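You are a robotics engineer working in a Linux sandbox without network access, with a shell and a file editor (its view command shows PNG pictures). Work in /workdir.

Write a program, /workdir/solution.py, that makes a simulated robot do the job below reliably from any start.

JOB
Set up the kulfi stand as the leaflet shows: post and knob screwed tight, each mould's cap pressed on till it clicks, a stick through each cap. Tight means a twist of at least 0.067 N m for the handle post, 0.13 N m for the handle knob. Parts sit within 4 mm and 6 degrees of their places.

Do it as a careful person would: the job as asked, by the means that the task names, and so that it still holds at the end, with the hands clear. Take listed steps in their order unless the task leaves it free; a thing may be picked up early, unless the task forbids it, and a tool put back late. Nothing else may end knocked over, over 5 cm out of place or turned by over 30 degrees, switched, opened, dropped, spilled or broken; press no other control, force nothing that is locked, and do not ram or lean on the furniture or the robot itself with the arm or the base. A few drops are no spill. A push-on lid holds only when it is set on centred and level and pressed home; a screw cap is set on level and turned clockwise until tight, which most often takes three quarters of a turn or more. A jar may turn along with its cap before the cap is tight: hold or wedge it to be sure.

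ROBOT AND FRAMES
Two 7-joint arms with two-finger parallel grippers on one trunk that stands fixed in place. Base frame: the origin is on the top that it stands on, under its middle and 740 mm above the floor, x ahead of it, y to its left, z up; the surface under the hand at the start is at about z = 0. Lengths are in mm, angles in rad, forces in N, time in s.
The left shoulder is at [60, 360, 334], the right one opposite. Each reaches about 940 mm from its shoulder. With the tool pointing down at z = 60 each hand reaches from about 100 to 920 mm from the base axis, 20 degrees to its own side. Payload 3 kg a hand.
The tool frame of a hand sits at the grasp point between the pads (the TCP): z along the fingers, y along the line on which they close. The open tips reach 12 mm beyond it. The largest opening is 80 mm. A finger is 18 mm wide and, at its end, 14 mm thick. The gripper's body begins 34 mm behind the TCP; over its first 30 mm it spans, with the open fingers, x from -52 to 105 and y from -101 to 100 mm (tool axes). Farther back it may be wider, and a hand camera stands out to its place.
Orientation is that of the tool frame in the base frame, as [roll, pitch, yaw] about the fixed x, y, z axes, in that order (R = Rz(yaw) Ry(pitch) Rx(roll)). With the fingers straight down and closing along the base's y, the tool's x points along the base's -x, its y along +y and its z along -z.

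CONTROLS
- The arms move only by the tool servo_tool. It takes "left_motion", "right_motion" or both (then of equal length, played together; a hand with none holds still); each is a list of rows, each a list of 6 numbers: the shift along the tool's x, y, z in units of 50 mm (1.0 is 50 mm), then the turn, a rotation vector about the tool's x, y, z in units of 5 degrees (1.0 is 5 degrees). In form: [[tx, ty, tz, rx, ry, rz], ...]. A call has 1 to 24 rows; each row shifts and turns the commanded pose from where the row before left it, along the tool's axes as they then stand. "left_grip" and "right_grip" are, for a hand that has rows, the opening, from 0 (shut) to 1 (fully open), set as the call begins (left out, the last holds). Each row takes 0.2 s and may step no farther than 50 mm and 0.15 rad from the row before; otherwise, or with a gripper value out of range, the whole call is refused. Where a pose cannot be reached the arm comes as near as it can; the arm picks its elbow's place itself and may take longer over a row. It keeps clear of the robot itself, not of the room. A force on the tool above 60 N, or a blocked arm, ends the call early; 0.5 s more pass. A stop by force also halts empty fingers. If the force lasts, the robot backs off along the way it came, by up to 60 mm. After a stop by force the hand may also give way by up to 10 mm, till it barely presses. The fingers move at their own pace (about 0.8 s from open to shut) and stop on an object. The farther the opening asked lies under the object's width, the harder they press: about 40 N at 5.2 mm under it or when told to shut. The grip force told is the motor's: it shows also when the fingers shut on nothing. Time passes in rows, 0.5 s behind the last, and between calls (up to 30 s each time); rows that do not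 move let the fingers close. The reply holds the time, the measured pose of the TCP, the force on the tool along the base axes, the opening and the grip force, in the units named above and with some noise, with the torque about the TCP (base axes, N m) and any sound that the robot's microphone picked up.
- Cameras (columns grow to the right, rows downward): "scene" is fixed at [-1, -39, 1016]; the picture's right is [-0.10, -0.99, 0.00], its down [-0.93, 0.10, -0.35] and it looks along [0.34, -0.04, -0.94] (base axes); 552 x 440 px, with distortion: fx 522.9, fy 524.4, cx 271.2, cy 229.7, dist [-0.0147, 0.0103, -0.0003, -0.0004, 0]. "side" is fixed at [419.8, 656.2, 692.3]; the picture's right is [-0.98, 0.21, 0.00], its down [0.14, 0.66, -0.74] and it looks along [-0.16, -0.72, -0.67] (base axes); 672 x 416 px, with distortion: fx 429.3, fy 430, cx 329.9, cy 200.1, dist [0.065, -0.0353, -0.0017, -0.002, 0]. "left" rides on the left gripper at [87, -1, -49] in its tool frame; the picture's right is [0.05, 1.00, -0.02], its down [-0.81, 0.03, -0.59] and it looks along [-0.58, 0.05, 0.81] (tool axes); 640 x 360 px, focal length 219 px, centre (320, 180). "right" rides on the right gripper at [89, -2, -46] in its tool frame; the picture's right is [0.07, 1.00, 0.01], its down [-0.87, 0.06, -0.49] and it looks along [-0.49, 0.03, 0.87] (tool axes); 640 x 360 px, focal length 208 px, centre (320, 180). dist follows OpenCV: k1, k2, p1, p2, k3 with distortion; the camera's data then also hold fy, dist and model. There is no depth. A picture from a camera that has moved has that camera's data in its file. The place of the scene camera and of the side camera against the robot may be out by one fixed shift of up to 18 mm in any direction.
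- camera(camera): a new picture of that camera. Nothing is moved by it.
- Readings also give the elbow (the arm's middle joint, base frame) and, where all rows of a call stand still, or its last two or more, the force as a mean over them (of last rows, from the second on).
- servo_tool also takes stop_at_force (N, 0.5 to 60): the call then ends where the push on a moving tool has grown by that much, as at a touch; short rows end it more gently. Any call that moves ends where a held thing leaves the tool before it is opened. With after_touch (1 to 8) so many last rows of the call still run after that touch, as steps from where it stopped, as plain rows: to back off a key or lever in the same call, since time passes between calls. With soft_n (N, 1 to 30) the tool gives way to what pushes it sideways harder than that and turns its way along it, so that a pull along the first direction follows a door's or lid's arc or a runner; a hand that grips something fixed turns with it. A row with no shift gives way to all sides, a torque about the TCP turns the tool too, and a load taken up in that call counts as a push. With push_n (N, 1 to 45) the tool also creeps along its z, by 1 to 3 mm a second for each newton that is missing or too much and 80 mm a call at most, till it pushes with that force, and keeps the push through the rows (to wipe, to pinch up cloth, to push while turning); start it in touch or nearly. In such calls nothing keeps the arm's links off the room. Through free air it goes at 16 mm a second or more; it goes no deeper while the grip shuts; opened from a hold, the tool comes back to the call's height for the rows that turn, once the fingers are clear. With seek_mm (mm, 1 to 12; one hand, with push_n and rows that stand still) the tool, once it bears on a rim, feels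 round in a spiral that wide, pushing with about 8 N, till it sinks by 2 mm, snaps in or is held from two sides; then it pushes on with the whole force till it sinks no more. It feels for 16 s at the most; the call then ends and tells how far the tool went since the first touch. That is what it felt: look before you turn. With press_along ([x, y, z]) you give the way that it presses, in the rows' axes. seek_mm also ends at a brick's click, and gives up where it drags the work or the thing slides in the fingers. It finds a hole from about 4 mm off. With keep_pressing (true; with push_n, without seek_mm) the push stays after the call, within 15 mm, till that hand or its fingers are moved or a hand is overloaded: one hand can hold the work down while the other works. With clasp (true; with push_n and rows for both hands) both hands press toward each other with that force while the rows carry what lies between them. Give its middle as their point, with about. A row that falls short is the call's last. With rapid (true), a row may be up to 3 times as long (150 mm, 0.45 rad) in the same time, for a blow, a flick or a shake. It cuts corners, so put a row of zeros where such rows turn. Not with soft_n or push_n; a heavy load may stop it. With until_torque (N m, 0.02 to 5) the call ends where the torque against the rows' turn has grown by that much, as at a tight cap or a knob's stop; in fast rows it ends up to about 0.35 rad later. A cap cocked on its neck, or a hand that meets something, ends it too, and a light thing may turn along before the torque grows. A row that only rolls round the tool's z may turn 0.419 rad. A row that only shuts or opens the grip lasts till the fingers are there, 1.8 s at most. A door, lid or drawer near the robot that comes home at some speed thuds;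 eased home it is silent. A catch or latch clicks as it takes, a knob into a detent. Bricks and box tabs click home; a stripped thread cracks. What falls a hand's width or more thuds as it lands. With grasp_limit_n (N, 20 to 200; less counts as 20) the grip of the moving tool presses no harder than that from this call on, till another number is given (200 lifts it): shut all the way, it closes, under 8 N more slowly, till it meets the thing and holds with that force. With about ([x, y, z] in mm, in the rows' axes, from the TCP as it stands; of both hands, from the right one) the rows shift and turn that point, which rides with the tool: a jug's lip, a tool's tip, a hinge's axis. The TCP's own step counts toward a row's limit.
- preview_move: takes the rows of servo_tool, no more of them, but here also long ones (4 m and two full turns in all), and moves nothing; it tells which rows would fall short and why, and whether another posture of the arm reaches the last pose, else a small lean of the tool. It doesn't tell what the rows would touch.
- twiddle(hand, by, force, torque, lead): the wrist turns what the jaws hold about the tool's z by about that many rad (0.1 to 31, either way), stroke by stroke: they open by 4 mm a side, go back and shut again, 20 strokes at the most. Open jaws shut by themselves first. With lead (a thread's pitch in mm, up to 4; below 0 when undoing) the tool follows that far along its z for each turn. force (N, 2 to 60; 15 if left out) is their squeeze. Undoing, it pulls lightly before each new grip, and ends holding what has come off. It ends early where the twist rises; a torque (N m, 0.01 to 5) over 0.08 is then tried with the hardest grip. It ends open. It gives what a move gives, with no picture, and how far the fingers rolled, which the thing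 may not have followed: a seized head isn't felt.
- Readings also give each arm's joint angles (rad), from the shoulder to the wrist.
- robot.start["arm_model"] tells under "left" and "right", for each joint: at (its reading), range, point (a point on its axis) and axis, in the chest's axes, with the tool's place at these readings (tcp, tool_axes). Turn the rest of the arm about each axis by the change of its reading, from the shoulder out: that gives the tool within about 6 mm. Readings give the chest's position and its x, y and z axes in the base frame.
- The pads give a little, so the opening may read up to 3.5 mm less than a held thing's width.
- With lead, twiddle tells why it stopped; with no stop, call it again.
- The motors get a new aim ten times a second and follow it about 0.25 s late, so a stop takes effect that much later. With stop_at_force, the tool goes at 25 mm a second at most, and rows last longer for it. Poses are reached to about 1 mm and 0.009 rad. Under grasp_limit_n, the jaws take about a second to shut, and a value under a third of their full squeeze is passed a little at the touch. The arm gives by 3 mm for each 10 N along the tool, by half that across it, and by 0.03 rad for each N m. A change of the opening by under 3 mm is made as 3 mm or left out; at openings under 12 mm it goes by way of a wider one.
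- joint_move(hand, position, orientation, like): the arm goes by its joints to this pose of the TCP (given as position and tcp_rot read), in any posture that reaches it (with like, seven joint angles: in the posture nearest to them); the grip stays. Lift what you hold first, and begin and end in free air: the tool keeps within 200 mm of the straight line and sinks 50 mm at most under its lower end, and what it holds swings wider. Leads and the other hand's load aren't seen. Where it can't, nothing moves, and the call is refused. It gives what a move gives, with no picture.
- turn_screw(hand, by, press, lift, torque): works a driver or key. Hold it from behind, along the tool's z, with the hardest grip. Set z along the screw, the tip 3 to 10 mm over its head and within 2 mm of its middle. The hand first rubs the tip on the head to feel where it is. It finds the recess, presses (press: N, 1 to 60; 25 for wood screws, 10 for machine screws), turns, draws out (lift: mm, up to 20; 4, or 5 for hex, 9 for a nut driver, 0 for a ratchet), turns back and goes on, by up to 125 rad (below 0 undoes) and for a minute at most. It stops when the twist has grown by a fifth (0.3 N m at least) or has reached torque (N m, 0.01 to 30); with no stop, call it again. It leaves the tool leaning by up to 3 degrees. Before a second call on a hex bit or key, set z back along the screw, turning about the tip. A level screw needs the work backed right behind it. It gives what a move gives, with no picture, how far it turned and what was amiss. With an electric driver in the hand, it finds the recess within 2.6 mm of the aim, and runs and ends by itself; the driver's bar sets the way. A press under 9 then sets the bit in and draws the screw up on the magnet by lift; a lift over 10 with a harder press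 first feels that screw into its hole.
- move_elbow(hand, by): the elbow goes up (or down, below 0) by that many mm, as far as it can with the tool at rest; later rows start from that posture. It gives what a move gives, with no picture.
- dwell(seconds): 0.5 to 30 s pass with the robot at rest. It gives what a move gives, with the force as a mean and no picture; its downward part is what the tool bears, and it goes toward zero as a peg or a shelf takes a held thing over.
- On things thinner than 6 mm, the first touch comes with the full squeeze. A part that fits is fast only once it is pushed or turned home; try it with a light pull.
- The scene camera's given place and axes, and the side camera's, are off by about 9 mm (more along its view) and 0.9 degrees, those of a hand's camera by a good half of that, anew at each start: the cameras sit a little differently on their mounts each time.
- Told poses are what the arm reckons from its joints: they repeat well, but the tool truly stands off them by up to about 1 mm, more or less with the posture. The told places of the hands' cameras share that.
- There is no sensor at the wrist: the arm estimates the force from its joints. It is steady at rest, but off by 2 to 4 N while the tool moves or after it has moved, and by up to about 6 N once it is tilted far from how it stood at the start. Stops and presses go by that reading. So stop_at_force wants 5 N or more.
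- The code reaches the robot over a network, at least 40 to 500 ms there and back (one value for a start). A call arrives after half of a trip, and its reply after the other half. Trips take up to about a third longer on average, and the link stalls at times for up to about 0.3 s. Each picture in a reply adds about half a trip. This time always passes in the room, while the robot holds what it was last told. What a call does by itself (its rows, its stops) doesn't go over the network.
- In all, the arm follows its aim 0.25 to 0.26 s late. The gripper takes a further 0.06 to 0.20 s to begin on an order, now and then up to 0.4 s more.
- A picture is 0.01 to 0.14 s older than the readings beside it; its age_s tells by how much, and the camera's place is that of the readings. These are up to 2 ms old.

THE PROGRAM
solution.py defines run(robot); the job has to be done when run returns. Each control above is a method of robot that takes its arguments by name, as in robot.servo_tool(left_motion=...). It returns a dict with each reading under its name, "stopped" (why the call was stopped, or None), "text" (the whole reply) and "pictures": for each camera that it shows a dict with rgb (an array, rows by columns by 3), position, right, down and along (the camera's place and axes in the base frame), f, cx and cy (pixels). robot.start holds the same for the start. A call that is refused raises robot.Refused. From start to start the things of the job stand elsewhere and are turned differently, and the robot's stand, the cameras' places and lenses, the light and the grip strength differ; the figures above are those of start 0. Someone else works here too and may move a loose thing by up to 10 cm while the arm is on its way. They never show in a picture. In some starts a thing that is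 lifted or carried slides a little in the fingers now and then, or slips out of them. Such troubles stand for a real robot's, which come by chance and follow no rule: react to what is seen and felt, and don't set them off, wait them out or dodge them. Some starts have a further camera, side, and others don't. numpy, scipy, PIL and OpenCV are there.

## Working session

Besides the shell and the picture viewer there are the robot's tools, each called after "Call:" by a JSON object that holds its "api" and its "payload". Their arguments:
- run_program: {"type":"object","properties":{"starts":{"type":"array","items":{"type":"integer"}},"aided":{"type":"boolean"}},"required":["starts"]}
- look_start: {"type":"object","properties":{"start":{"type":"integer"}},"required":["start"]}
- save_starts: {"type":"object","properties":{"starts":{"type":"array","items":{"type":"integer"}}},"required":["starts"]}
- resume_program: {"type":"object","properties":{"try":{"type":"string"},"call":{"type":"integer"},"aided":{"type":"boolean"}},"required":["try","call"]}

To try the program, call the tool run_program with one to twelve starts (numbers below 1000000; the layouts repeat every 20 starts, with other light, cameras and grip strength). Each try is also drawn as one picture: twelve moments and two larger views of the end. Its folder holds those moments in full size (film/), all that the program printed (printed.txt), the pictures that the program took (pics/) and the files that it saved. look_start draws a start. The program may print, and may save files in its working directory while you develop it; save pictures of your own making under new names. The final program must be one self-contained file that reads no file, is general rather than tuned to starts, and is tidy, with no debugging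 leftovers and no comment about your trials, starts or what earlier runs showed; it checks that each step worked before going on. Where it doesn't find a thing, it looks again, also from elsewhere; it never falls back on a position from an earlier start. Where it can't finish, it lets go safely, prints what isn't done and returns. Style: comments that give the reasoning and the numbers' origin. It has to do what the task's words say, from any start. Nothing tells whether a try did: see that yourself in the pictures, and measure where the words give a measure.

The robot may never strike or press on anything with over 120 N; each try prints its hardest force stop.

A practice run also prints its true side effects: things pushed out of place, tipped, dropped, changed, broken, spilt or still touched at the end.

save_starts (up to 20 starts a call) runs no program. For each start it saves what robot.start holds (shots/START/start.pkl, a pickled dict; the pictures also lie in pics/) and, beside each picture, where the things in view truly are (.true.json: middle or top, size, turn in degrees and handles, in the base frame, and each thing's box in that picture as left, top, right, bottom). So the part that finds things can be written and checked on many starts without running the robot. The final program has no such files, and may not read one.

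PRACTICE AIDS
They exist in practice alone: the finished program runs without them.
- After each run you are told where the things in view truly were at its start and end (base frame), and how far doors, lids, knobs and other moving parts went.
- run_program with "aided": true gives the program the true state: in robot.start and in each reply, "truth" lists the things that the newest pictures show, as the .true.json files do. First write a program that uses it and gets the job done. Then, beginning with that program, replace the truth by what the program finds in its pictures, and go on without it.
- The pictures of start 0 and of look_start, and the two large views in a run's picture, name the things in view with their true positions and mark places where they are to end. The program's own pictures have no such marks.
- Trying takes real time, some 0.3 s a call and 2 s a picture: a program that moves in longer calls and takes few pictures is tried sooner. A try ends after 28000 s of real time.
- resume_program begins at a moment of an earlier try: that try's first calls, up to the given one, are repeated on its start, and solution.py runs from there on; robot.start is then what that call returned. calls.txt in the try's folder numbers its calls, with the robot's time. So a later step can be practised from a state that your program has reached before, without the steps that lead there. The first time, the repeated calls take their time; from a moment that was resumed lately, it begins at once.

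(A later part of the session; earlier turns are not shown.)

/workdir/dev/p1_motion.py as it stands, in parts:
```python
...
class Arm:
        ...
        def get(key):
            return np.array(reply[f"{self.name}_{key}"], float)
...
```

Call:
{"api": "run_program", "payload": {"starts": [20,21,22,24,25,27,28,30,31,32], "aided": true}}

```text
start 20: the program ran to its end; ended at 88 s after 86 calls; force stops 0; side effects: none; picture: runs/028_start20/film.png
truly, at the start (base frame, mm): kulfi stand middle [300.0, -29.0, 31.0], turned -86.0 degrees; kulfi mould middle [320.0, 325.0, 47.0], turned 138.0 degrees; kulfi stick middle [452.0, -174.0, 68.0], turned 102.0 degrees; kulfi mould middle [460.0, 16.0, 40.0], turned -74.0 degrees; kulfi stick middle [460.0, -211.0, 68.0], turned 102.0 degrees; kulfi mould middle [458.0, 138.0, 47.0], turned -24.0 degrees; kulfi stick middle [467.0, -247.0, 68.0], turned 102.0 degrees; kulfi mould middle [458.0, 328.0, 47.0], turned -30.0 degrees; kulfi stick middle [475.0, -284.0, 68.0], turned 102.0 degrees; kulfi mould middle [384.0, 246.0, 47.0], turned -11.0 degrees; kulfi stick middle [482.0, -320.0, 68.0], turned 102.0 degrees; kulfi mould middle [384.0, 182.0, 47.0], turned 55.0 degrees; kulfi stick middle [490.0, -357.0, 68.0], turned 102.0 degrees; handle post middle [253.0, 177.0, 48.0], turned -124.0 degrees; handle knob middle [99.0, 233.0, 12.0], turned 136.0 degrees; kulfi mould cap middle [168.0, -275.0, 8.0], turned 97.0 degrees
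truly, at the end (base frame, mm): kulfi stand middle [300.0, -29.0, 31.0], turned -86.0 degrees; kulfi mould middle [320.0, 325.0, 47.0], turned 138.0 degrees; kulfi stick middle [452.0, -174.0, 68.0], turned 102.0 degrees; kulfi mould middle [460.0, 16.0, 40.0], turned -74.0 degrees; kulfi stick middle [460.0, -211.0, 68.0], turned 102.0 degrees; kulfi mould middle [458.0, 138.0, 47.0], turned -24.0 degrees; kulfi stick middle [467.0, -247.0, 68.0], turned 102.0 degrees; kulfi mould middle [458.0, 328.0, 47.0], turned -30.0 degrees; kulfi stick middle [475.0, -284.0, 68.0], turned 102.0 degrees; kulfi mould middle [384.0, 246.0, 47.0], turned -11.0 degrees; kulfi stick middle [482.0, -320.0, 68.0], turned 102.0 degrees; kulfi mould middle [384.0, 182.0, 47.0], turned 55.0 degrees; kulfi stick middle [490.0, -357.0, 68.0], turned 102.0 degrees; handle post middle [253.0, 177.0, 48.0], turned -124.0 degrees; handle knob middle [99.0, 233.0, 12.0], turned 136.0 degrees; kulfi mould cap middle [168.0, -275.0, 8.0], turned 97.0 degrees

start 21: the program ran to its end; ended at 88 s after 86 calls; force stops 0; side effects: none; picture: runs/028_start21/film.png
truly, at the start (base frame, mm): kulfi stand middle [318.0, -63.0, 26.0], turned -90.0 degrees; kulfi mould middle [359.0, 256.0, 45.0], turned 59.0 degrees; kulfi stick middle [465.0, -222.0, 69.0], turned 90.0 degrees; kulfi mould middle [352.0, 164.0, 45.0], turned 120.0 degrees; kulfi stick middle [465.0, -265.0, 69.0], turned 90.0 degrees; kulfi mould middle [343.0, 105.0, 45.0], turned -156.0 degrees; kulfi stick middle [465.0, -307.0, 69.0], turned 90.0 degrees; kulfi mould middle [501.0, 67.0, 45.0], turned 107.0 degrees; kulfi stick middle [465.0, -350.0, 69.0], turned 90.0 degrees; kulfi mould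 middle [446.0, 244.0, 45.0], turned -3.0 degrees; kulfi stick middle [442.0, -399.0, 69.0], turned -12.0 degrees; kulfi mould middle [484.0, -73.0, 36.0], turned -171.0 degrees; kulfi stick middle [444.0, -424.0, 69.0], turned -27.0 degrees; handle post middle [246.0, 183.0, 45.0], turned -136.0 degrees; handle knob middle [122.0, 139.0, 4.0], turned 153.0 degrees; kulfi mould cap middle [280.0, -216.0, 9.0], turned 61.0 degrees
truly, at the end (base frame, mm): kulfi stand middle [318.0, -63.0, 26.0], turned -90.0 degrees; kulfi mould middle [359.0, 256.0, 45.0], turned 59.0 degrees; kulfi stick middle [465.0, -222.0, 69.0], turned 90.0 degrees; kulfi mould middle [352.0, 164.0, 45.0], turned 120.0 degrees; kulfi stick middle [465.0, -265.0, 69.0], turned 90.0 degrees; kulfi mould middle [343.0, 105.0, 45.0], turned -156.0 degrees; kulfi stick middle [465.0, -307.0, 69.0], turned 90.0 degrees; kulfi mould middle [501.0, 67.0, 45.0], turned 107.0 degrees; kulfi stick middle [465.0, -350.0, 69.0], turned 90.0 degrees; kulfi mould middle [446.0, 244.0, 45.0], turned -3.0 degrees; kulfi stick middle [442.0, -399.0, 69.0], turned -12.0 degrees; kulfi mould middle [484.0, -73.0, 36.0], turned -171.0 degrees; kulfi stick middle [444.0, -424.0, 69.0], turned -27.0 degrees; handle post middle [246.0, 183.0, 45.0], turned -136.0 degrees; handle knob middle [122.0, 139.0, 4.0], turned 153.0 degrees; kulfi mould cap middle [280.0, -216.0, 9.0], turned 61.0 degrees

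start 22: the program ran to its end; ended at 86 s after 90 calls; force stops 0; side effects: none; picture: runs/028_start22/film.png
truly, at the start (base frame, mm): kulfi stand middle [286.0, 14.0, 33.0], turned -86.0 degrees; kulfi mould middle [285.0, 402.0, 51.0], turned 137.0 degrees; kulfi stick middle [444.0, -141.0, 74.0], turned 94.0 degrees; kulfi mould middle [334.0, 303.0, 51.0], turned 119.0 degrees; kulfi stick middle [447.0, -182.0, 74.0], turned 94.0 degrees; kulfi mould middle [294.0, 215.0, 51.0], turned 150.0 degrees; kulfi stick middle [450.0, -224.0, 74.0], turned 94.0 degrees; kulfi mould middle [437.0, 239.0, 51.0], turned -162.0 degrees; kulfi stick middle [453.0, -266.0, 74.0], turned 94.0 degrees; kulfi mould middle [399.0, 314.0, 51.0], turned 174.0 degrees; kulfi stick middle [455.0, -307.0, 74.0], turned 94.0 degrees; kulfi mould middle [356.0, 219.0, 51.0], turned -32.0 degrees; kulfi stick middle [458.0, -349.0, 74.0], turned 94.0 degrees; handle post middle [198.0, 257.0, 51.0], turned -137.0 degrees; handle knob middle [167.0, 233.0, 19.0], turned 135.0 degrees; kulfi mould cap middle [274.0, -169.0, 16.0], turned -49.0 degrees
truly, at the end (base frame, mm): kulfi stand middle [286.0, 14.0, 33.0], turned -86.0 degrees; kulfi mould middle [285.0, 402.0, 51.0], turned 137.0 degrees; kulfi stick middle [444.0, -141.0, 74.0], turned 94.0 degrees; kulfi mould middle [334.0, 303.0, 51.0], turned 119.0 degrees; kulfi stick middle [447.0, -182.0, 74.0], turned 94.0 degrees; kulfi mould middle [294.0, 215.0, 51.0], turned 150.0 degrees; kulfi stick middle [450.0, -224.0, 74.0], turned 94.0 degrees; kulfi mould middle [437.0, 239.0, 51.0], turned -162.0 degrees; kulfi stick middle [453.0, -266.0, 74.0], turned 94.0 degrees; kulfi mould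 middle [399.0, 314.0, 51.0], turned 174.0 degrees; kulfi stick middle [455.0, -307.0, 74.0], turned 94.0 degrees; kulfi mould middle [356.0, 219.0, 51.0], turned -32.0 degrees; kulfi stick middle [458.0, -349.0, 74.0], turned 94.0 degrees; handle post middle [198.0, 257.0, 51.0], turned -137.0 degrees; handle knob middle [167.0, 233.0, 19.0], turned 135.0 degrees; kulfi mould cap middle [274.0, -169.0, 16.0], turned -49.0 degrees

start 24: the program ran to its end; ended at 133 s after 96 calls; force stops 0; side effects: none; picture: runs/028_start24/film.png
truly, at the start (base frame, mm): kulfi stand middle [285.0, 110.0, 32.0], turned -88.0 degrees; kulfi mould middle [318.0, 508.0, 50.0], turned 167.0 degrees; kulfi stick middle [453.0, -45.0, 74.0], turned 90.0 degrees; kulfi mould middle [371.0, 325.0, 50.0], turned 135.0 degrees; kulfi stick middle [453.0, -86.0, 74.0], turned 90.0 degrees; kulfi mould middle [437.0, 241.0, 50.0], turned 26.0 degrees; kulfi stick middle [453.0, -128.0, 74.0], turned 90.0 degrees; kulfi mould middle [317.0, 418.0, 50.0], turned -23.0 degrees; kulfi stick middle [454.0, -170.0, 74.0], turned 90.0 degrees; kulfi mould middle [408.0, 381.0, 50.0], turned -150.0 degrees; kulfi stick middle [454.0, -212.0, 74.0], turned 90.0 degrees; kulfi mould middle [424.0, 144.0, 42.0], turned 25.0 degrees; kulfi stick middle [454.0, -254.0, 74.0], turned 90.0 degrees; handle post middle [206.0, 325.0, 51.0], turned 89.0 degrees; handle knob middle [167.0, 301.0, 19.0], turned -124.0 degrees; kulfi mould cap middle [58.0, -98.0, 7.0], turned 118.0 degrees
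truly, at the end (base frame, mm): kulfi stand middle [285.0, 110.0, 32.0], turned -88.0 degrees; kulfi mould middle [318.0, 508.0, 50.0], turned 167.0 degrees; kulfi stick middle [453.0, -45.0, 74.0], turned 90.0 degrees; kulfi mould middle [371.0, 325.0, 50.0], turned 135.0 degrees; kulfi stick middle [453.0, -86.0, 74.0], turned 90.0 degrees; kulfi mould middle [437.0, 241.0, 50.0], turned 26.0 degrees; kulfi stick middle [453.0, -128.0, 74.0], turned 90.0 degrees; kulfi mould middle [317.0, 418.0, 50.0], turned -23.0 degrees; kulfi stick middle [454.0, -170.0, 74.0], turned 90.0 degrees; kulfi mould middle [408.0, 381.0, 50.0], turned -150.0 degrees; kulfi stick middle [454.0, -212.0, 74.0], turned 90.0 degrees; kulfi mould middle [424.0, 144.0, 42.0], turned 25.0 degrees; kulfi stick middle [454.0, -254.0, 74.0], turned 90.0 degrees; handle post middle [206.0, 325.0, 51.0], turned 89.0 degrees; handle knob middle [167.0, 301.0, 19.0], turned -124.0 degrees; kulfi mould cap middle [58.0, -98.0, 7.0], turned 118.0 degrees

start 25: the program ran to its end; ended at 117 s after 88 calls; force stops 0; side effects: none; picture: runs/028_start25/film.png
truly, at the start (base frame, mm): kulfi stand middle [312.0, -74.0, 31.0], turned -90.0 degrees; kulfi mould middle [348.0, 298.0, 49.0], turned 63.0 degrees; kulfi stick middle [465.0, -245.0, 72.0], turned 89.0 degrees; kulfi mould middle [374.0, 185.0, 49.0], turned 86.0 degrees; kulfi stick middle [464.0, -287.0, 72.0], turned 89.0 degrees; kulfi mould middle [322.0, 106.0, 49.0], turned 131.0 degrees; kulfi stick middle [463.0, -328.0, 72.0], turned 89.0 degrees; kulfi mould middle [463.0, 269.0, 49.0], turned 83.0 degrees; kulfi stick middle [463.0, -369.0, 72.0], turned 89.0 degrees; kulfi mould middle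 [470.0, 14.0, 41.0], turned -137.0 degrees; kulfi stick middle [462.0, -411.0, 72.0], turned 89.0 degrees; kulfi mould middle [389.0, 128.0, 49.0], turned -55.0 degrees; kulfi stick middle [461.0, -452.0, 72.0], turned 89.0 degrees; handle post middle [227.0, 147.0, 49.0], turned -140.0 degrees; handle knob middle [239.0, 248.0, 18.0], turned 130.0 degrees; kulfi mould cap middle [236.0, -313.0, 14.0], turned -137.0 degrees
truly, at the end (base frame, mm): kulfi stand middle [312.0, -74.0, 31.0], turned -90.0 degrees; kulfi mould middle [348.0, 298.0, 49.0], turned 63.0 degrees; kulfi stick middle [465.0, -245.0, 72.0], turned 89.0 degrees; kulfi mould middle [374.0, 185.0, 49.0], turned 86.0 degrees; kulfi stick middle [464.0, -287.0, 72.0], turned 89.0 degrees; kulfi mould middle [322.0, 106.0, 49.0], turned 131.0 degrees; kulfi stick middle [463.0, -328.0, 72.0], turned 89.0 degrees; kulfi mould middle [463.0, 269.0, 49.0], turned 83.0 degrees; kulfi stick middle [463.0, -369.0, 72.0], turned 89.0 degrees; kulfi mould middle [470.0, 14.0, 41.0], turned -137.0 degrees; kulfi stick middle [462.0, -411.0, 72.0], turned 89.0 degrees; kulfi mould middle [389.0, 128.0, 49.0], turned -55.0 degrees; kulfi stick middle [461.0, -452.0, 72.0], turned 89.0 degrees; handle post middle [227.0, 147.0, 49.0], turned -140.0 degrees; handle knob middle [239.0, 248.0, 18.0], turned 130.0 degrees; kulfi mould cap middle [236.0, -313.0, 14.0], turned -137.0 degrees

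start 27: the program ran to its end; ended at 110 s after 86 calls; force stops 0; side effects: none; picture: runs/028_start27/film.png
truly, at the start (base frame, mm): kulfi stand middle [319.0, -58.0, 29.0], turned -88.0 degrees; kulfi mould middle [348.0, 213.0, 46.0], turned 142.0 degrees; kulfi stick middle [462.0, -219.0, 68.0], turned 94.0 degrees; kulfi mould middle [466.0, -38.0, 38.0], turned -88.0 degrees; kulfi stick middle [465.0, -258.0, 68.0], turned 94.0 degrees; kulfi mould middle [368.0, 111.0, 46.0], turned 48.0 degrees; kulfi stick middle [467.0, -298.0, 68.0], turned 94.0 degrees; kulfi mould middle [422.0, 281.0, 46.0], turned -118.0 degrees; kulfi stick middle [470.0, -337.0, 68.0], turned 94.0 degrees; kulfi mould middle [425.0, 191.0, 46.0], turned -24.0 degrees; kulfi stick middle [473.0, -377.0, 68.0], turned 94.0 degrees; kulfi mould middle [428.0, 102.0, 46.0], turned 86.0 degrees; kulfi stick middle [476.0, -417.0, 68.0], turned 94.0 degrees; handle post middle [251.0, 126.0, 46.0], turned 111.0 degrees; handle knob middle [97.0, 147.0, 8.0], turned -21.0 degrees; kulfi mould cap middle [303.0, -303.0, 13.0], turned 8.0 degrees
truly, at the end (base frame, mm): kulfi stand middle [319.0, -58.0, 29.0], turned -88.0 degrees; kulfi mould middle [348.0, 213.0, 46.0], turned 142.0 degrees; kulfi stick middle [462.0, -219.0, 68.0], turned 94.0 degrees; kulfi mould middle [466.0, -38.0, 38.0], turned -88.0 degrees; kulfi stick middle [465.0, -258.0, 68.0], turned 94.0 degrees; kulfi mould middle [368.0, 111.0, 46.0], turned 48.0 degrees; kulfi stick middle [467.0, -298.0, 68.0], turned 94.0 degrees; kulfi mould middle [422.0, 281.0, 46.0], turned -118.0 degrees; kulfi stick middle [470.0, -337.0, 68.0], turned 94.0 degrees; kulfi mould middle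 [425.0, 191.0, 46.0], turned -24.0 degrees; kulfi stick middle [473.0, -377.0, 68.0], turned 94.0 degrees; kulfi mould middle [428.0, 102.0, 46.0], turned 86.0 degrees; kulfi stick middle [476.0, -417.0, 68.0], turned 94.0 degrees; handle post middle [251.0, 126.0, 46.0], turned 111.0 degrees; handle knob middle [97.0, 147.0, 8.0], turned -21.0 degrees; kulfi mould cap middle [303.0, -303.0, 13.0], turned 8.0 degrees

start 28: the program ran to its end; ended at 95 s after 92 calls; force stops 0; side effects: none; picture: runs/028_start28/film.png
truly, at the start (base frame, mm): kulfi stand middle [247.0, -119.0, 27.0], turned -76.0 degrees; kulfi mould middle [186.0, 243.0, 45.0], turned -134.0 degrees; kulfi stick middle [425.0, -242.0, 67.0], turned 104.0 degrees; kulfi mould middle [255.0, 85.0, 45.0], turned -103.0 degrees; kulfi stick middle [435.0, -281.0, 67.0], turned 104.0 degrees; kulfi mould middle [369.0, -40.0, 36.0], turned -22.0 degrees; kulfi stick middle [445.0, -321.0, 67.0], turned 104.0 degrees; kulfi mould middle [322.0, 291.0, 45.0], turned 112.0 degrees; kulfi stick middle [455.0, -360.0, 67.0], turned 104.0 degrees; kulfi mould middle [273.0, 31.0, 45.0], turned 20.0 degrees; kulfi stick middle [465.0, -400.0, 67.0], turned 104.0 degrees; kulfi mould middle [394.0, -113.0, 36.0], turned -71.0 degrees; kulfi stick middle [475.0, -439.0, 67.0], turned 104.0 degrees; handle post middle [129.0, 87.0, 45.0], turned -99.0 degrees; handle knob middle [34.0, 106.0, 6.0], turned -27.0 degrees; kulfi mould cap middle [223.0, -370.0, 10.0], turned 139.0 degrees
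truly, at the end (base frame, mm): kulfi stand middle [247.0, -119.0, 27.0], turned -76.0 degrees; kulfi mould middle [186.0, 243.0, 45.0], turned -134.0 degrees; kulfi stick middle [425.0, -242.0, 67.0], turned 104.0 degrees; kulfi mould middle [255.0, 85.0, 45.0], turned -103.0 degrees; kulfi stick middle [435.0, -281.0, 67.0], turned 104.0 degrees; kulfi mould middle [369.0, -40.0, 36.0], turned -22.0 degrees; kulfi stick middle [445.0, -321.0, 67.0], turned 104.0 degrees; kulfi mould middle [322.0, 291.0, 45.0], turned 112.0 degrees; kulfi stick middle [455.0, -360.0, 67.0], turned 104.0 degrees; kulfi mould middle [273.0, 31.0, 45.0], turned 20.0 degrees; kulfi stick middle [465.0, -400.0, 67.0], turned 104.0 degrees; kulfi mould middle [394.0, -113.0, 36.0], turned -71.0 degrees; kulfi stick middle [475.0, -439.0, 67.0], turned 104.0 degrees; handle post middle [129.0, 87.0, 45.0], turned -99.0 degrees; handle knob middle [34.0, 106.0, 6.0], turned -27.0 degrees; kulfi mould cap middle [223.0, -370.0, 10.0], turned 139.0 degrees

start 30: the program ran to its end; ended at 107 s after 92 calls; force stops 0; side effects: none; picture: runs/028_start30/film.png
truly, at the start (base frame, mm): kulfi stand middle [321.0, 37.0, 29.0], turned -92.0 degrees; kulfi mould middle [394.0, 358.0, 46.0], turned 178.0 degrees; kulfi stick middle [449.0, -145.0, 70.0], turned 89.0 degrees; kulfi mould middle [380.0, 279.0, 46.0], turned 171.0 degrees; kulfi stick middle [449.0, -186.0, 70.0], turned 89.0 degrees; kulfi mould middle [474.0, 49.0, 38.0], turned -69.0 degrees; kulfi stick middle [448.0, -228.0, 70.0], turned 89.0 degrees; kulfi mould middle [468.0, 392.0, 46.0], turned 141.0 degrees; kulfi stick middle [447.0, -270.0, 70.0], turned 89.0 degrees; kulfi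 mould middle [473.0, 164.0, 46.0], turned 162.0 degrees; kulfi stick middle [446.0, -312.0, 70.0], turned 89.0 degrees; kulfi mould middle [378.0, 172.0, 46.0], turned -97.0 degrees; kulfi stick middle [445.0, -354.0, 70.0], turned 89.0 degrees; handle post middle [259.0, 258.0, 47.0], turned -120.0 degrees; handle knob middle [220.0, 331.0, 15.0], turned 96.0 degrees; kulfi mould cap middle [161.0, -190.0, 8.0], turned 32.0 degrees
truly, at the end (base frame, mm): kulfi stand middle [321.0, 37.0, 29.0], turned -92.0 degrees; kulfi mould middle [394.0, 358.0, 46.0], turned 178.0 degrees; kulfi stick middle [449.0, -145.0, 70.0], turned 89.0 degrees; kulfi mould middle [380.0, 279.0, 46.0], turned 171.0 degrees; kulfi stick middle [449.0, -186.0, 70.0], turned 89.0 degrees; kulfi mould middle [474.0, 49.0, 38.0], turned -69.0 degrees; kulfi stick middle [448.0, -228.0, 70.0], turned 89.0 degrees; kulfi mould middle [468.0, 392.0, 46.0], turned 141.0 degrees; kulfi stick middle [447.0, -270.0, 70.0], turned 89.0 degrees; kulfi mould middle [473.0, 164.0, 46.0], turned 162.0 degrees; kulfi stick middle [446.0, -312.0, 70.0], turned 89.0 degrees; kulfi mould middle [378.0, 172.0, 46.0], turned -97.0 degrees; kulfi stick middle [445.0, -354.0, 70.0], turned 89.0 degrees; handle post middle [259.0, 258.0, 47.0], turned -120.0 degrees; handle knob middle [220.0, 331.0, 15.0], turned 96.0 degrees; kulfi mould cap middle [161.0, -190.0, 8.0], turned 32.0 degrees

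start 31: the program ran to its end; ended at 101 s after 92 calls; force stops 0; side effects: none; picture: runs/028_start31/film.png
truly, at the start (base frame, mm): kulfi stand middle [297.0, 95.0, 29.0], turned -96.0 degrees; kulfi mould middle [364.0, 396.0, 46.0], turned -114.0 degrees; kulfi stick middle [445.0, -99.0, 68.0], turned 84.0 degrees; kulfi mould middle [332.0, 350.0, 46.0], turned 45.0 degrees; kulfi stick middle [440.0, -139.0, 68.0], turned 84.0 degrees; kulfi mould middle [420.0, 290.0, 46.0], turned 101.0 degrees; kulfi stick middle [436.0, -178.0, 68.0], turned 84.0 degrees; kulfi mould middle [427.0, 474.0, 46.0], turned -68.0 degrees; kulfi stick middle [432.0, -218.0, 68.0], turned 84.0 degrees; kulfi mould middle [445.0, 158.0, 38.0], turned -122.0 degrees; kulfi stick middle [428.0, -258.0, 68.0], turned 84.0 degrees; kulfi mould middle [452.0, 48.0, 38.0], turned 119.0 degrees; kulfi stick middle [424.0, -297.0, 68.0], turned 84.0 degrees; handle post middle [240.0, 310.0, 46.0], turned 119.0 degrees; handle knob middle [246.0, 348.0, 16.0], turned -125.0 degrees; kulfi mould cap middle [252.0, -94.0, 12.0], turned -134.0 degrees
truly, at the end (base frame, mm): kulfi stand middle [297.0, 95.0, 29.0], turned -96.0 degrees; kulfi mould middle [364.0, 396.0, 46.0], turned -114.0 degrees; kulfi stick middle [445.0, -99.0, 68.0], turned 84.0 degrees; kulfi mould middle [332.0, 350.0, 46.0], turned 45.0 degrees; kulfi stick middle [440.0, -139.0, 68.0], turned 84.0 degrees; kulfi mould middle [420.0, 290.0, 46.0], turned 101.0 degrees; kulfi stick middle [436.0, -178.0, 68.0], turned 84.0 degrees; kulfi mould middle [427.0, 474.0, 46.0], turned -68.0 degrees; kulfi stick middle [432.0, -218.0, 68.0], turned 84.0 degrees; kulfi mould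 middle [445.0, 158.0, 38.0], turned -122.0 degrees; kulfi stick middle [428.0, -258.0, 68.0], turned 84.0 degrees; kulfi mould middle [452.0, 48.0, 38.0], turned 119.0 degrees; kulfi stick middle [424.0, -297.0, 68.0], turned 84.0 degrees; handle post middle [240.0, 310.0, 46.0], turned 119.0 degrees; handle knob middle [246.0, 348.0, 16.0], turned -125.0 degrees; kulfi mould cap middle [252.0, -94.0, 12.0], turned -134.0 degrees

start 32: the program ran to its end; ended at 119 s after 88 calls; force stops 0; side effects: none; picture: runs/028_start32/film.png
truly, at the start (base frame, mm): kulfi stand middle [338.0, -106.0, 31.0], turned -79.0 degrees; kulfi mould middle [296.0, 253.0, 49.0], turned -43.0 degrees; kulfi stick middle [512.0, -236.0, 73.0], turned 101.0 degrees; kulfi mould middle [482.0, -33.0, 40.0], turned -97.0 degrees; kulfi stick middle [519.0, -277.0, 73.0], turned 101.0 degrees; kulfi mould middle [360.0, 43.0, 49.0], turned 22.0 degrees; kulfi stick middle [527.0, -319.0, 73.0], turned 101.0 degrees; kulfi mould middle [357.0, 230.0, 49.0], turned -157.0 degrees; kulfi stick middle [535.0, -361.0, 73.0], turned 101.0 degrees; kulfi mould middle [478.0, 125.0, 49.0], turned 49.0 degrees; kulfi stick middle [531.0, -395.0, 73.0], turned 44.0 degrees; kulfi mould middle [380.0, 126.0, 49.0], turned 175.0 degrees; kulfi stick middle [543.0, -473.0, 73.0], turned -42.0 degrees; handle post middle [229.0, 94.0, 49.0], turned -124.0 degrees; handle knob middle [136.0, 123.0, 8.0], turned 123.0 degrees; kulfi mould cap middle [334.0, -351.0, 13.0], turned -129.0 degrees
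truly, at the end (base frame, mm): kulfi stand middle [338.0, -106.0, 31.0], turned -79.0 degrees; kulfi mould middle [296.0, 253.0, 49.0], turned -43.0 degrees; kulfi stick middle [512.0, -236.0, 73.0], turned 101.0 degrees; kulfi mould middle [482.0, -33.0, 40.0], turned -97.0 degrees; kulfi stick middle [519.0, -277.0, 73.0], turned 101.0 degrees; kulfi mould middle [360.0, 43.0, 49.0], turned 22.0 degrees; kulfi stick middle [527.0, -319.0, 73.0], turned 101.0 degrees; kulfi mould middle [357.0, 230.0, 49.0], turned -157.0 degrees; kulfi stick middle [535.0, -361.0, 73.0], turned 101.0 degrees; kulfi mould middle [478.0, 125.0, 49.0], turned 49.0 degrees; kulfi stick middle [531.0, -395.0, 73.0], turned 44.0 degrees; kulfi mould middle [380.0, 126.0, 49.0], turned 175.0 degrees; kulfi stick middle [543.0, -473.0, 73.0], turned -42.0 degrees; handle post middle [229.0, 94.0, 49.0], turned -124.0 degrees; handle knob middle [136.0, 123.0, 8.0], turned 123.0 degrees; kulfi mould cap middle [334.0, -351.0, 13.0], turned -129.0 degrees
```

```bash
cd /workdir; cat > dev/data.py <<'E'
import pickle, glob, json, numpy as np, cv2
KIND={'kulfi stand':'stand','kulfi mould':'mould','kulfi stick':'stick','handle post':'post','handle knob':'knob','kulfi mould cap':'cap'}
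def surveys():
    out={}
    for f in sorted(glob.glob('/workdir/runs/02[78]_start*/data.pkl')):
        n=int(f.split('start')[1].split('/')[0]); d=pickle.load(open(f,'rb')); T=[]
        for v in d:
            for t in v['truth']:
                if t['name'] in KIND and not any(u['name']==t['name'] and np.hypot(*np.subtract(u['centre'],t['centre'])[:2])<5 for u in T): T.append(dict(t,kind=KIND[t['name']]))
        out[n]=(d,T)
    return dict(sorted(out.items()))
def proj(p,X):
    d=np.asarray(X)-p['position']; z=d@p['along']; return np.array([p['cx']+p['f']*(d@p['right'])/z,p['cy']+p['f']*(d@p['down'])/z])
def crop(im,c,h,size):
    c=np.round(c).astype(int); b=cv2.copyMakeBorder(im,400,400,400,400,0)[c[1]+400-h:c[1]+400+h,c[0]+400-h:c[0]+400+h]
    return cv2.resize(b,(size,size),interpolation=cv2.INTER_CUBIC)
def sheet(ims,cols,out,gamma=0.7):
    ims=list(ims)
    while len(ims)%cols: ims.append(np.zeros_like(ims[0]))
    im=np.vstack([np.hstack(ims[i:i+cols]) for i in range(0,len(ims),cols)])
    cv2.imwrite(out,(255*(im[...,::-1]/255.)**gamma).astype(np.uint8))
E
grep -h -v "^left\|^right\|^start" runs/028*/log.txt | cut -c1-100; cd /tmp/w; cat > t.py <<'E'
import sys; sys.path.insert(0,'/workdir/dev')
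from data import *
S=surveys(); ims=[]
print({n:sum(t['kind']=='cap' for t in T) for n,(d,T) in S.items()})
for kind,h in (('post',36),('knob',36),('mould',44),('cap',36),('stick',60)):
    for n in (20,21,22,24,28,30,31,32):
        d,T=S[n]; t=[t for t in T if t['kind']==kind][-1]
        vs=[v for v in d if v['tag']=='board']
        v=min(vs,key=lambda v:np.abs((proj(v['pic'],t['centre'])-[320,150])/[2,1]).max())
        ims.append(crop(v['pic']['rgb'],proj(v['pic'],t['centre']),h,220))
sheet(ims,8,'/workdir/v/m1.png')
E
python3 t.py
```

```text
far 490.3104280624014
far 499.80628216381416
far 486.7635865252004
far 460.34796621686087
far 503.1044135041685
far 465.73002904932093
far 516.9739064981908
far 475.5595901353828
far 480.86431308116636
far 473.10085605502775
far 466.27359821030706
far 474.88844051235935
model no park [[ 243.7 -646.2  300.    -1.     0.2]]
far 466.5273859437747
robot no stand [[ 209.47 -170.73  260.     -2.2     0.45]]
skip board [[  3.39  45.82 240.    -1.75   0.55]]
far 492.0510237770063
far 506.3062057926192
far 487.13517072124625
far 498.2308701796789
far 466.7323136392428
far 471.231810978472
far 466.4097447524012
{20: 1, 21: 1, 22: 1, 24: 1, 25: 1, 26: 1, 27: 1, 28: 1, 30: 1, 31: 1, 32: 1, 35: 1}
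```

View /workdir/v/m1.png

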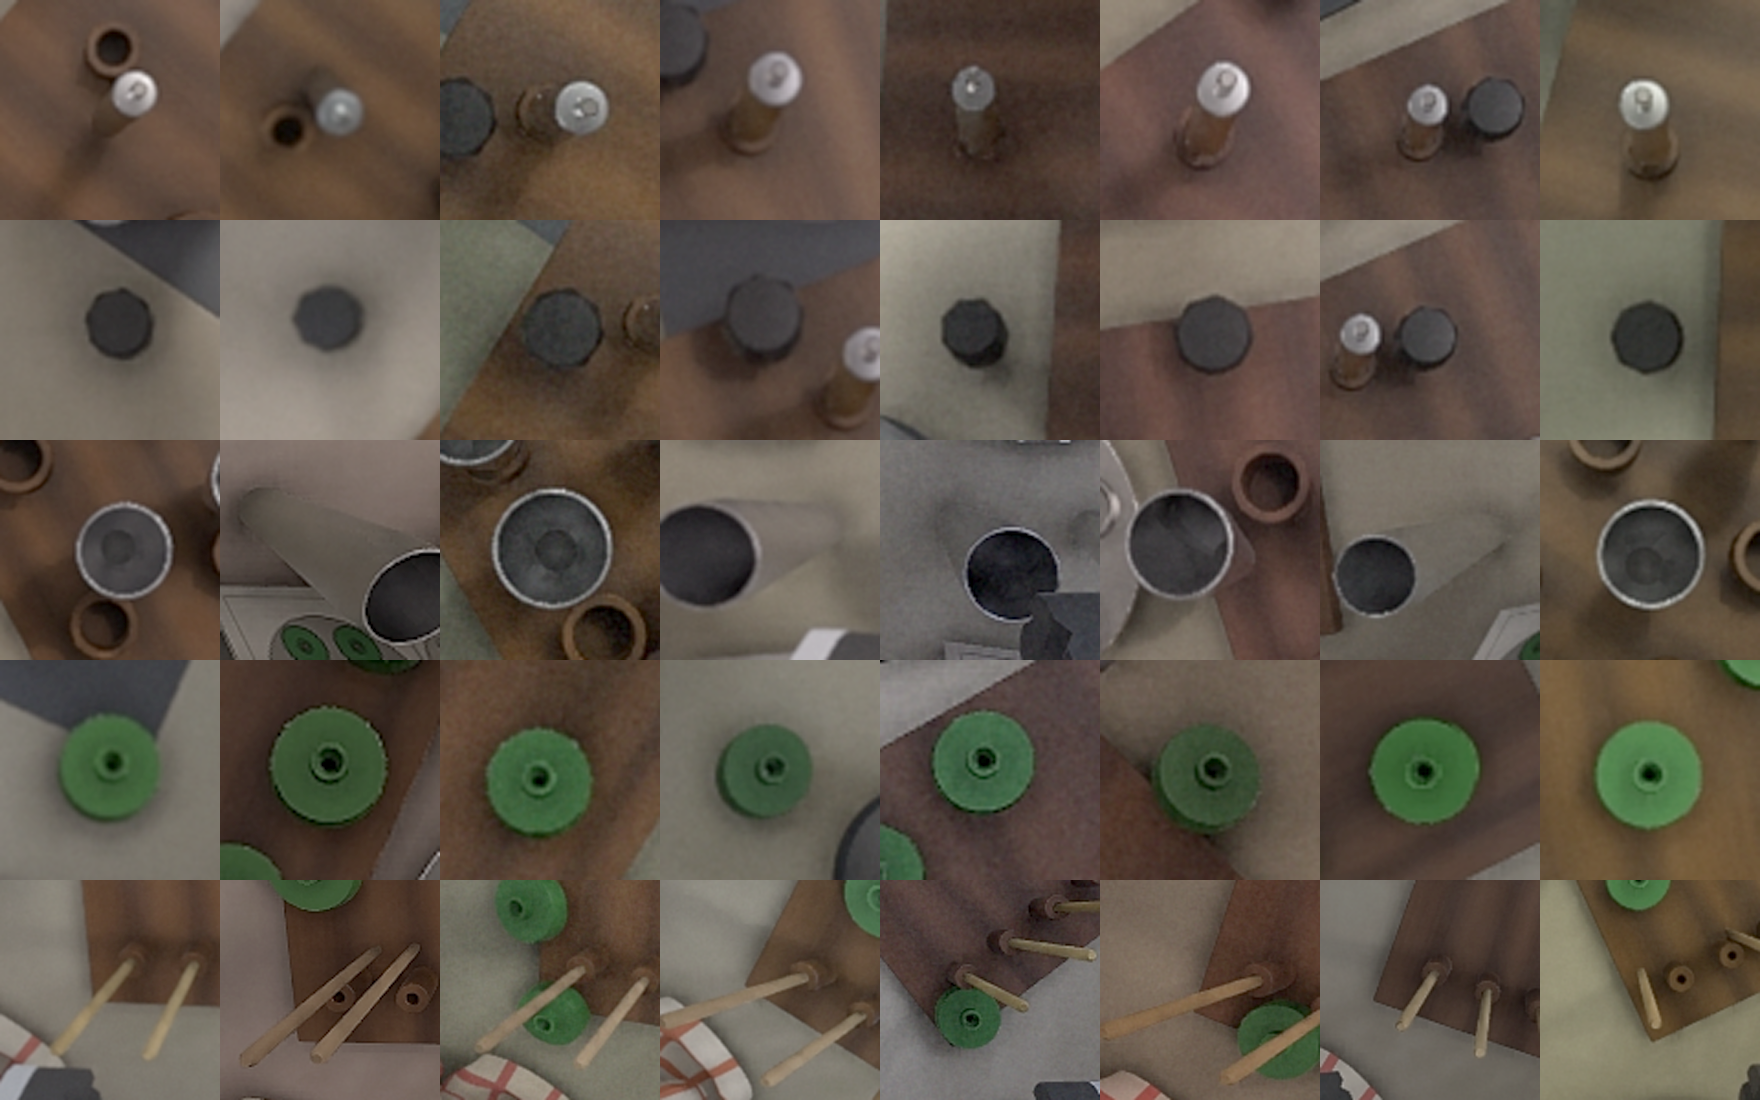

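```bash
cd /tmp/w; cat > t.py <<'E'
import sys; sys.path.insert(0,'/workdir/dev')
from data import *
S=surveys(); ims=[]
for n,k in ((20,0),(21,2),(22,1),(24,4),(28,0),(30,2),(31,3),(32,0)):
    d,T=S[n]; t=[t for t in T if t['kind']=='stand'][0]
    v=[v for v in d if v['tag']=='stand'][k]
    ims.append(crop(v['pic']['rgb'],proj(v['pic'],t['centre']),int(v['pic']['f']*0.46),440))
sheet(ims,4,'/workdir/v/m1.png')
print([ (n,[t for t in T if t['kind']=='stand'][0]['size'],[t for t in T if t['kind']=='stand'][0]['foot_top_z'],[t for t in T if t['kind']=='stick'][0]['size'][2]) for n,(d,T) in S.items()])
print({pickle.load(open(f'/workdir/shots/{n}/start.pkl','rb'))['pictures']['scene'].get('model') for n in range(20)},{tuple(v['pic'].keys()) for d,T in S.values() for v in d},{v['pic']['rgb'].shape for d,T in S.values() for v in d})
E
python3 t.py
```

```text
[(20, [166.0, 166.0, 63.0], [0.0, 63.0], 121.0), (21, [190.0, 190.0, 72.0], [-9.0, 62.0], 139.0), (22, [186.0, 186.0, 70.0], [-2.0, 68.0], 136.0), (24, [187.0, 187.0, 70.0], [-3.0, 67.0], 136.0), (25, [184.0, 184.0, 69.0], [-3.0, 66.0], 134.0), (26, [167.0, 167.0, 63.0], [-10.0, 53.0], 122.0), (27, [177.0, 177.0, 66.0], [-4.0, 62.0], 129.0), (28, [181.0, 181.0, 68.0], [-7.0, 61.0], 133.0), (30, [186.0, 186.0, 70.0], [-6.0, 64.0], 136.0), (31, [178.0, 178.0, 67.0], [-5.0, 62.0], 130.0), (32, [189.0, 189.0, 71.0], [-5.0, 66.0], 138.0), (35, [174.0, 174.0, 65.0], [-10.0, 56.0], 127.0)]
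{'radial'} {('position', 'right', 'down', 'along', 'f', 'cx', 'cy', 'age_s', 'rgb')} {(360, 640, 3)}
```

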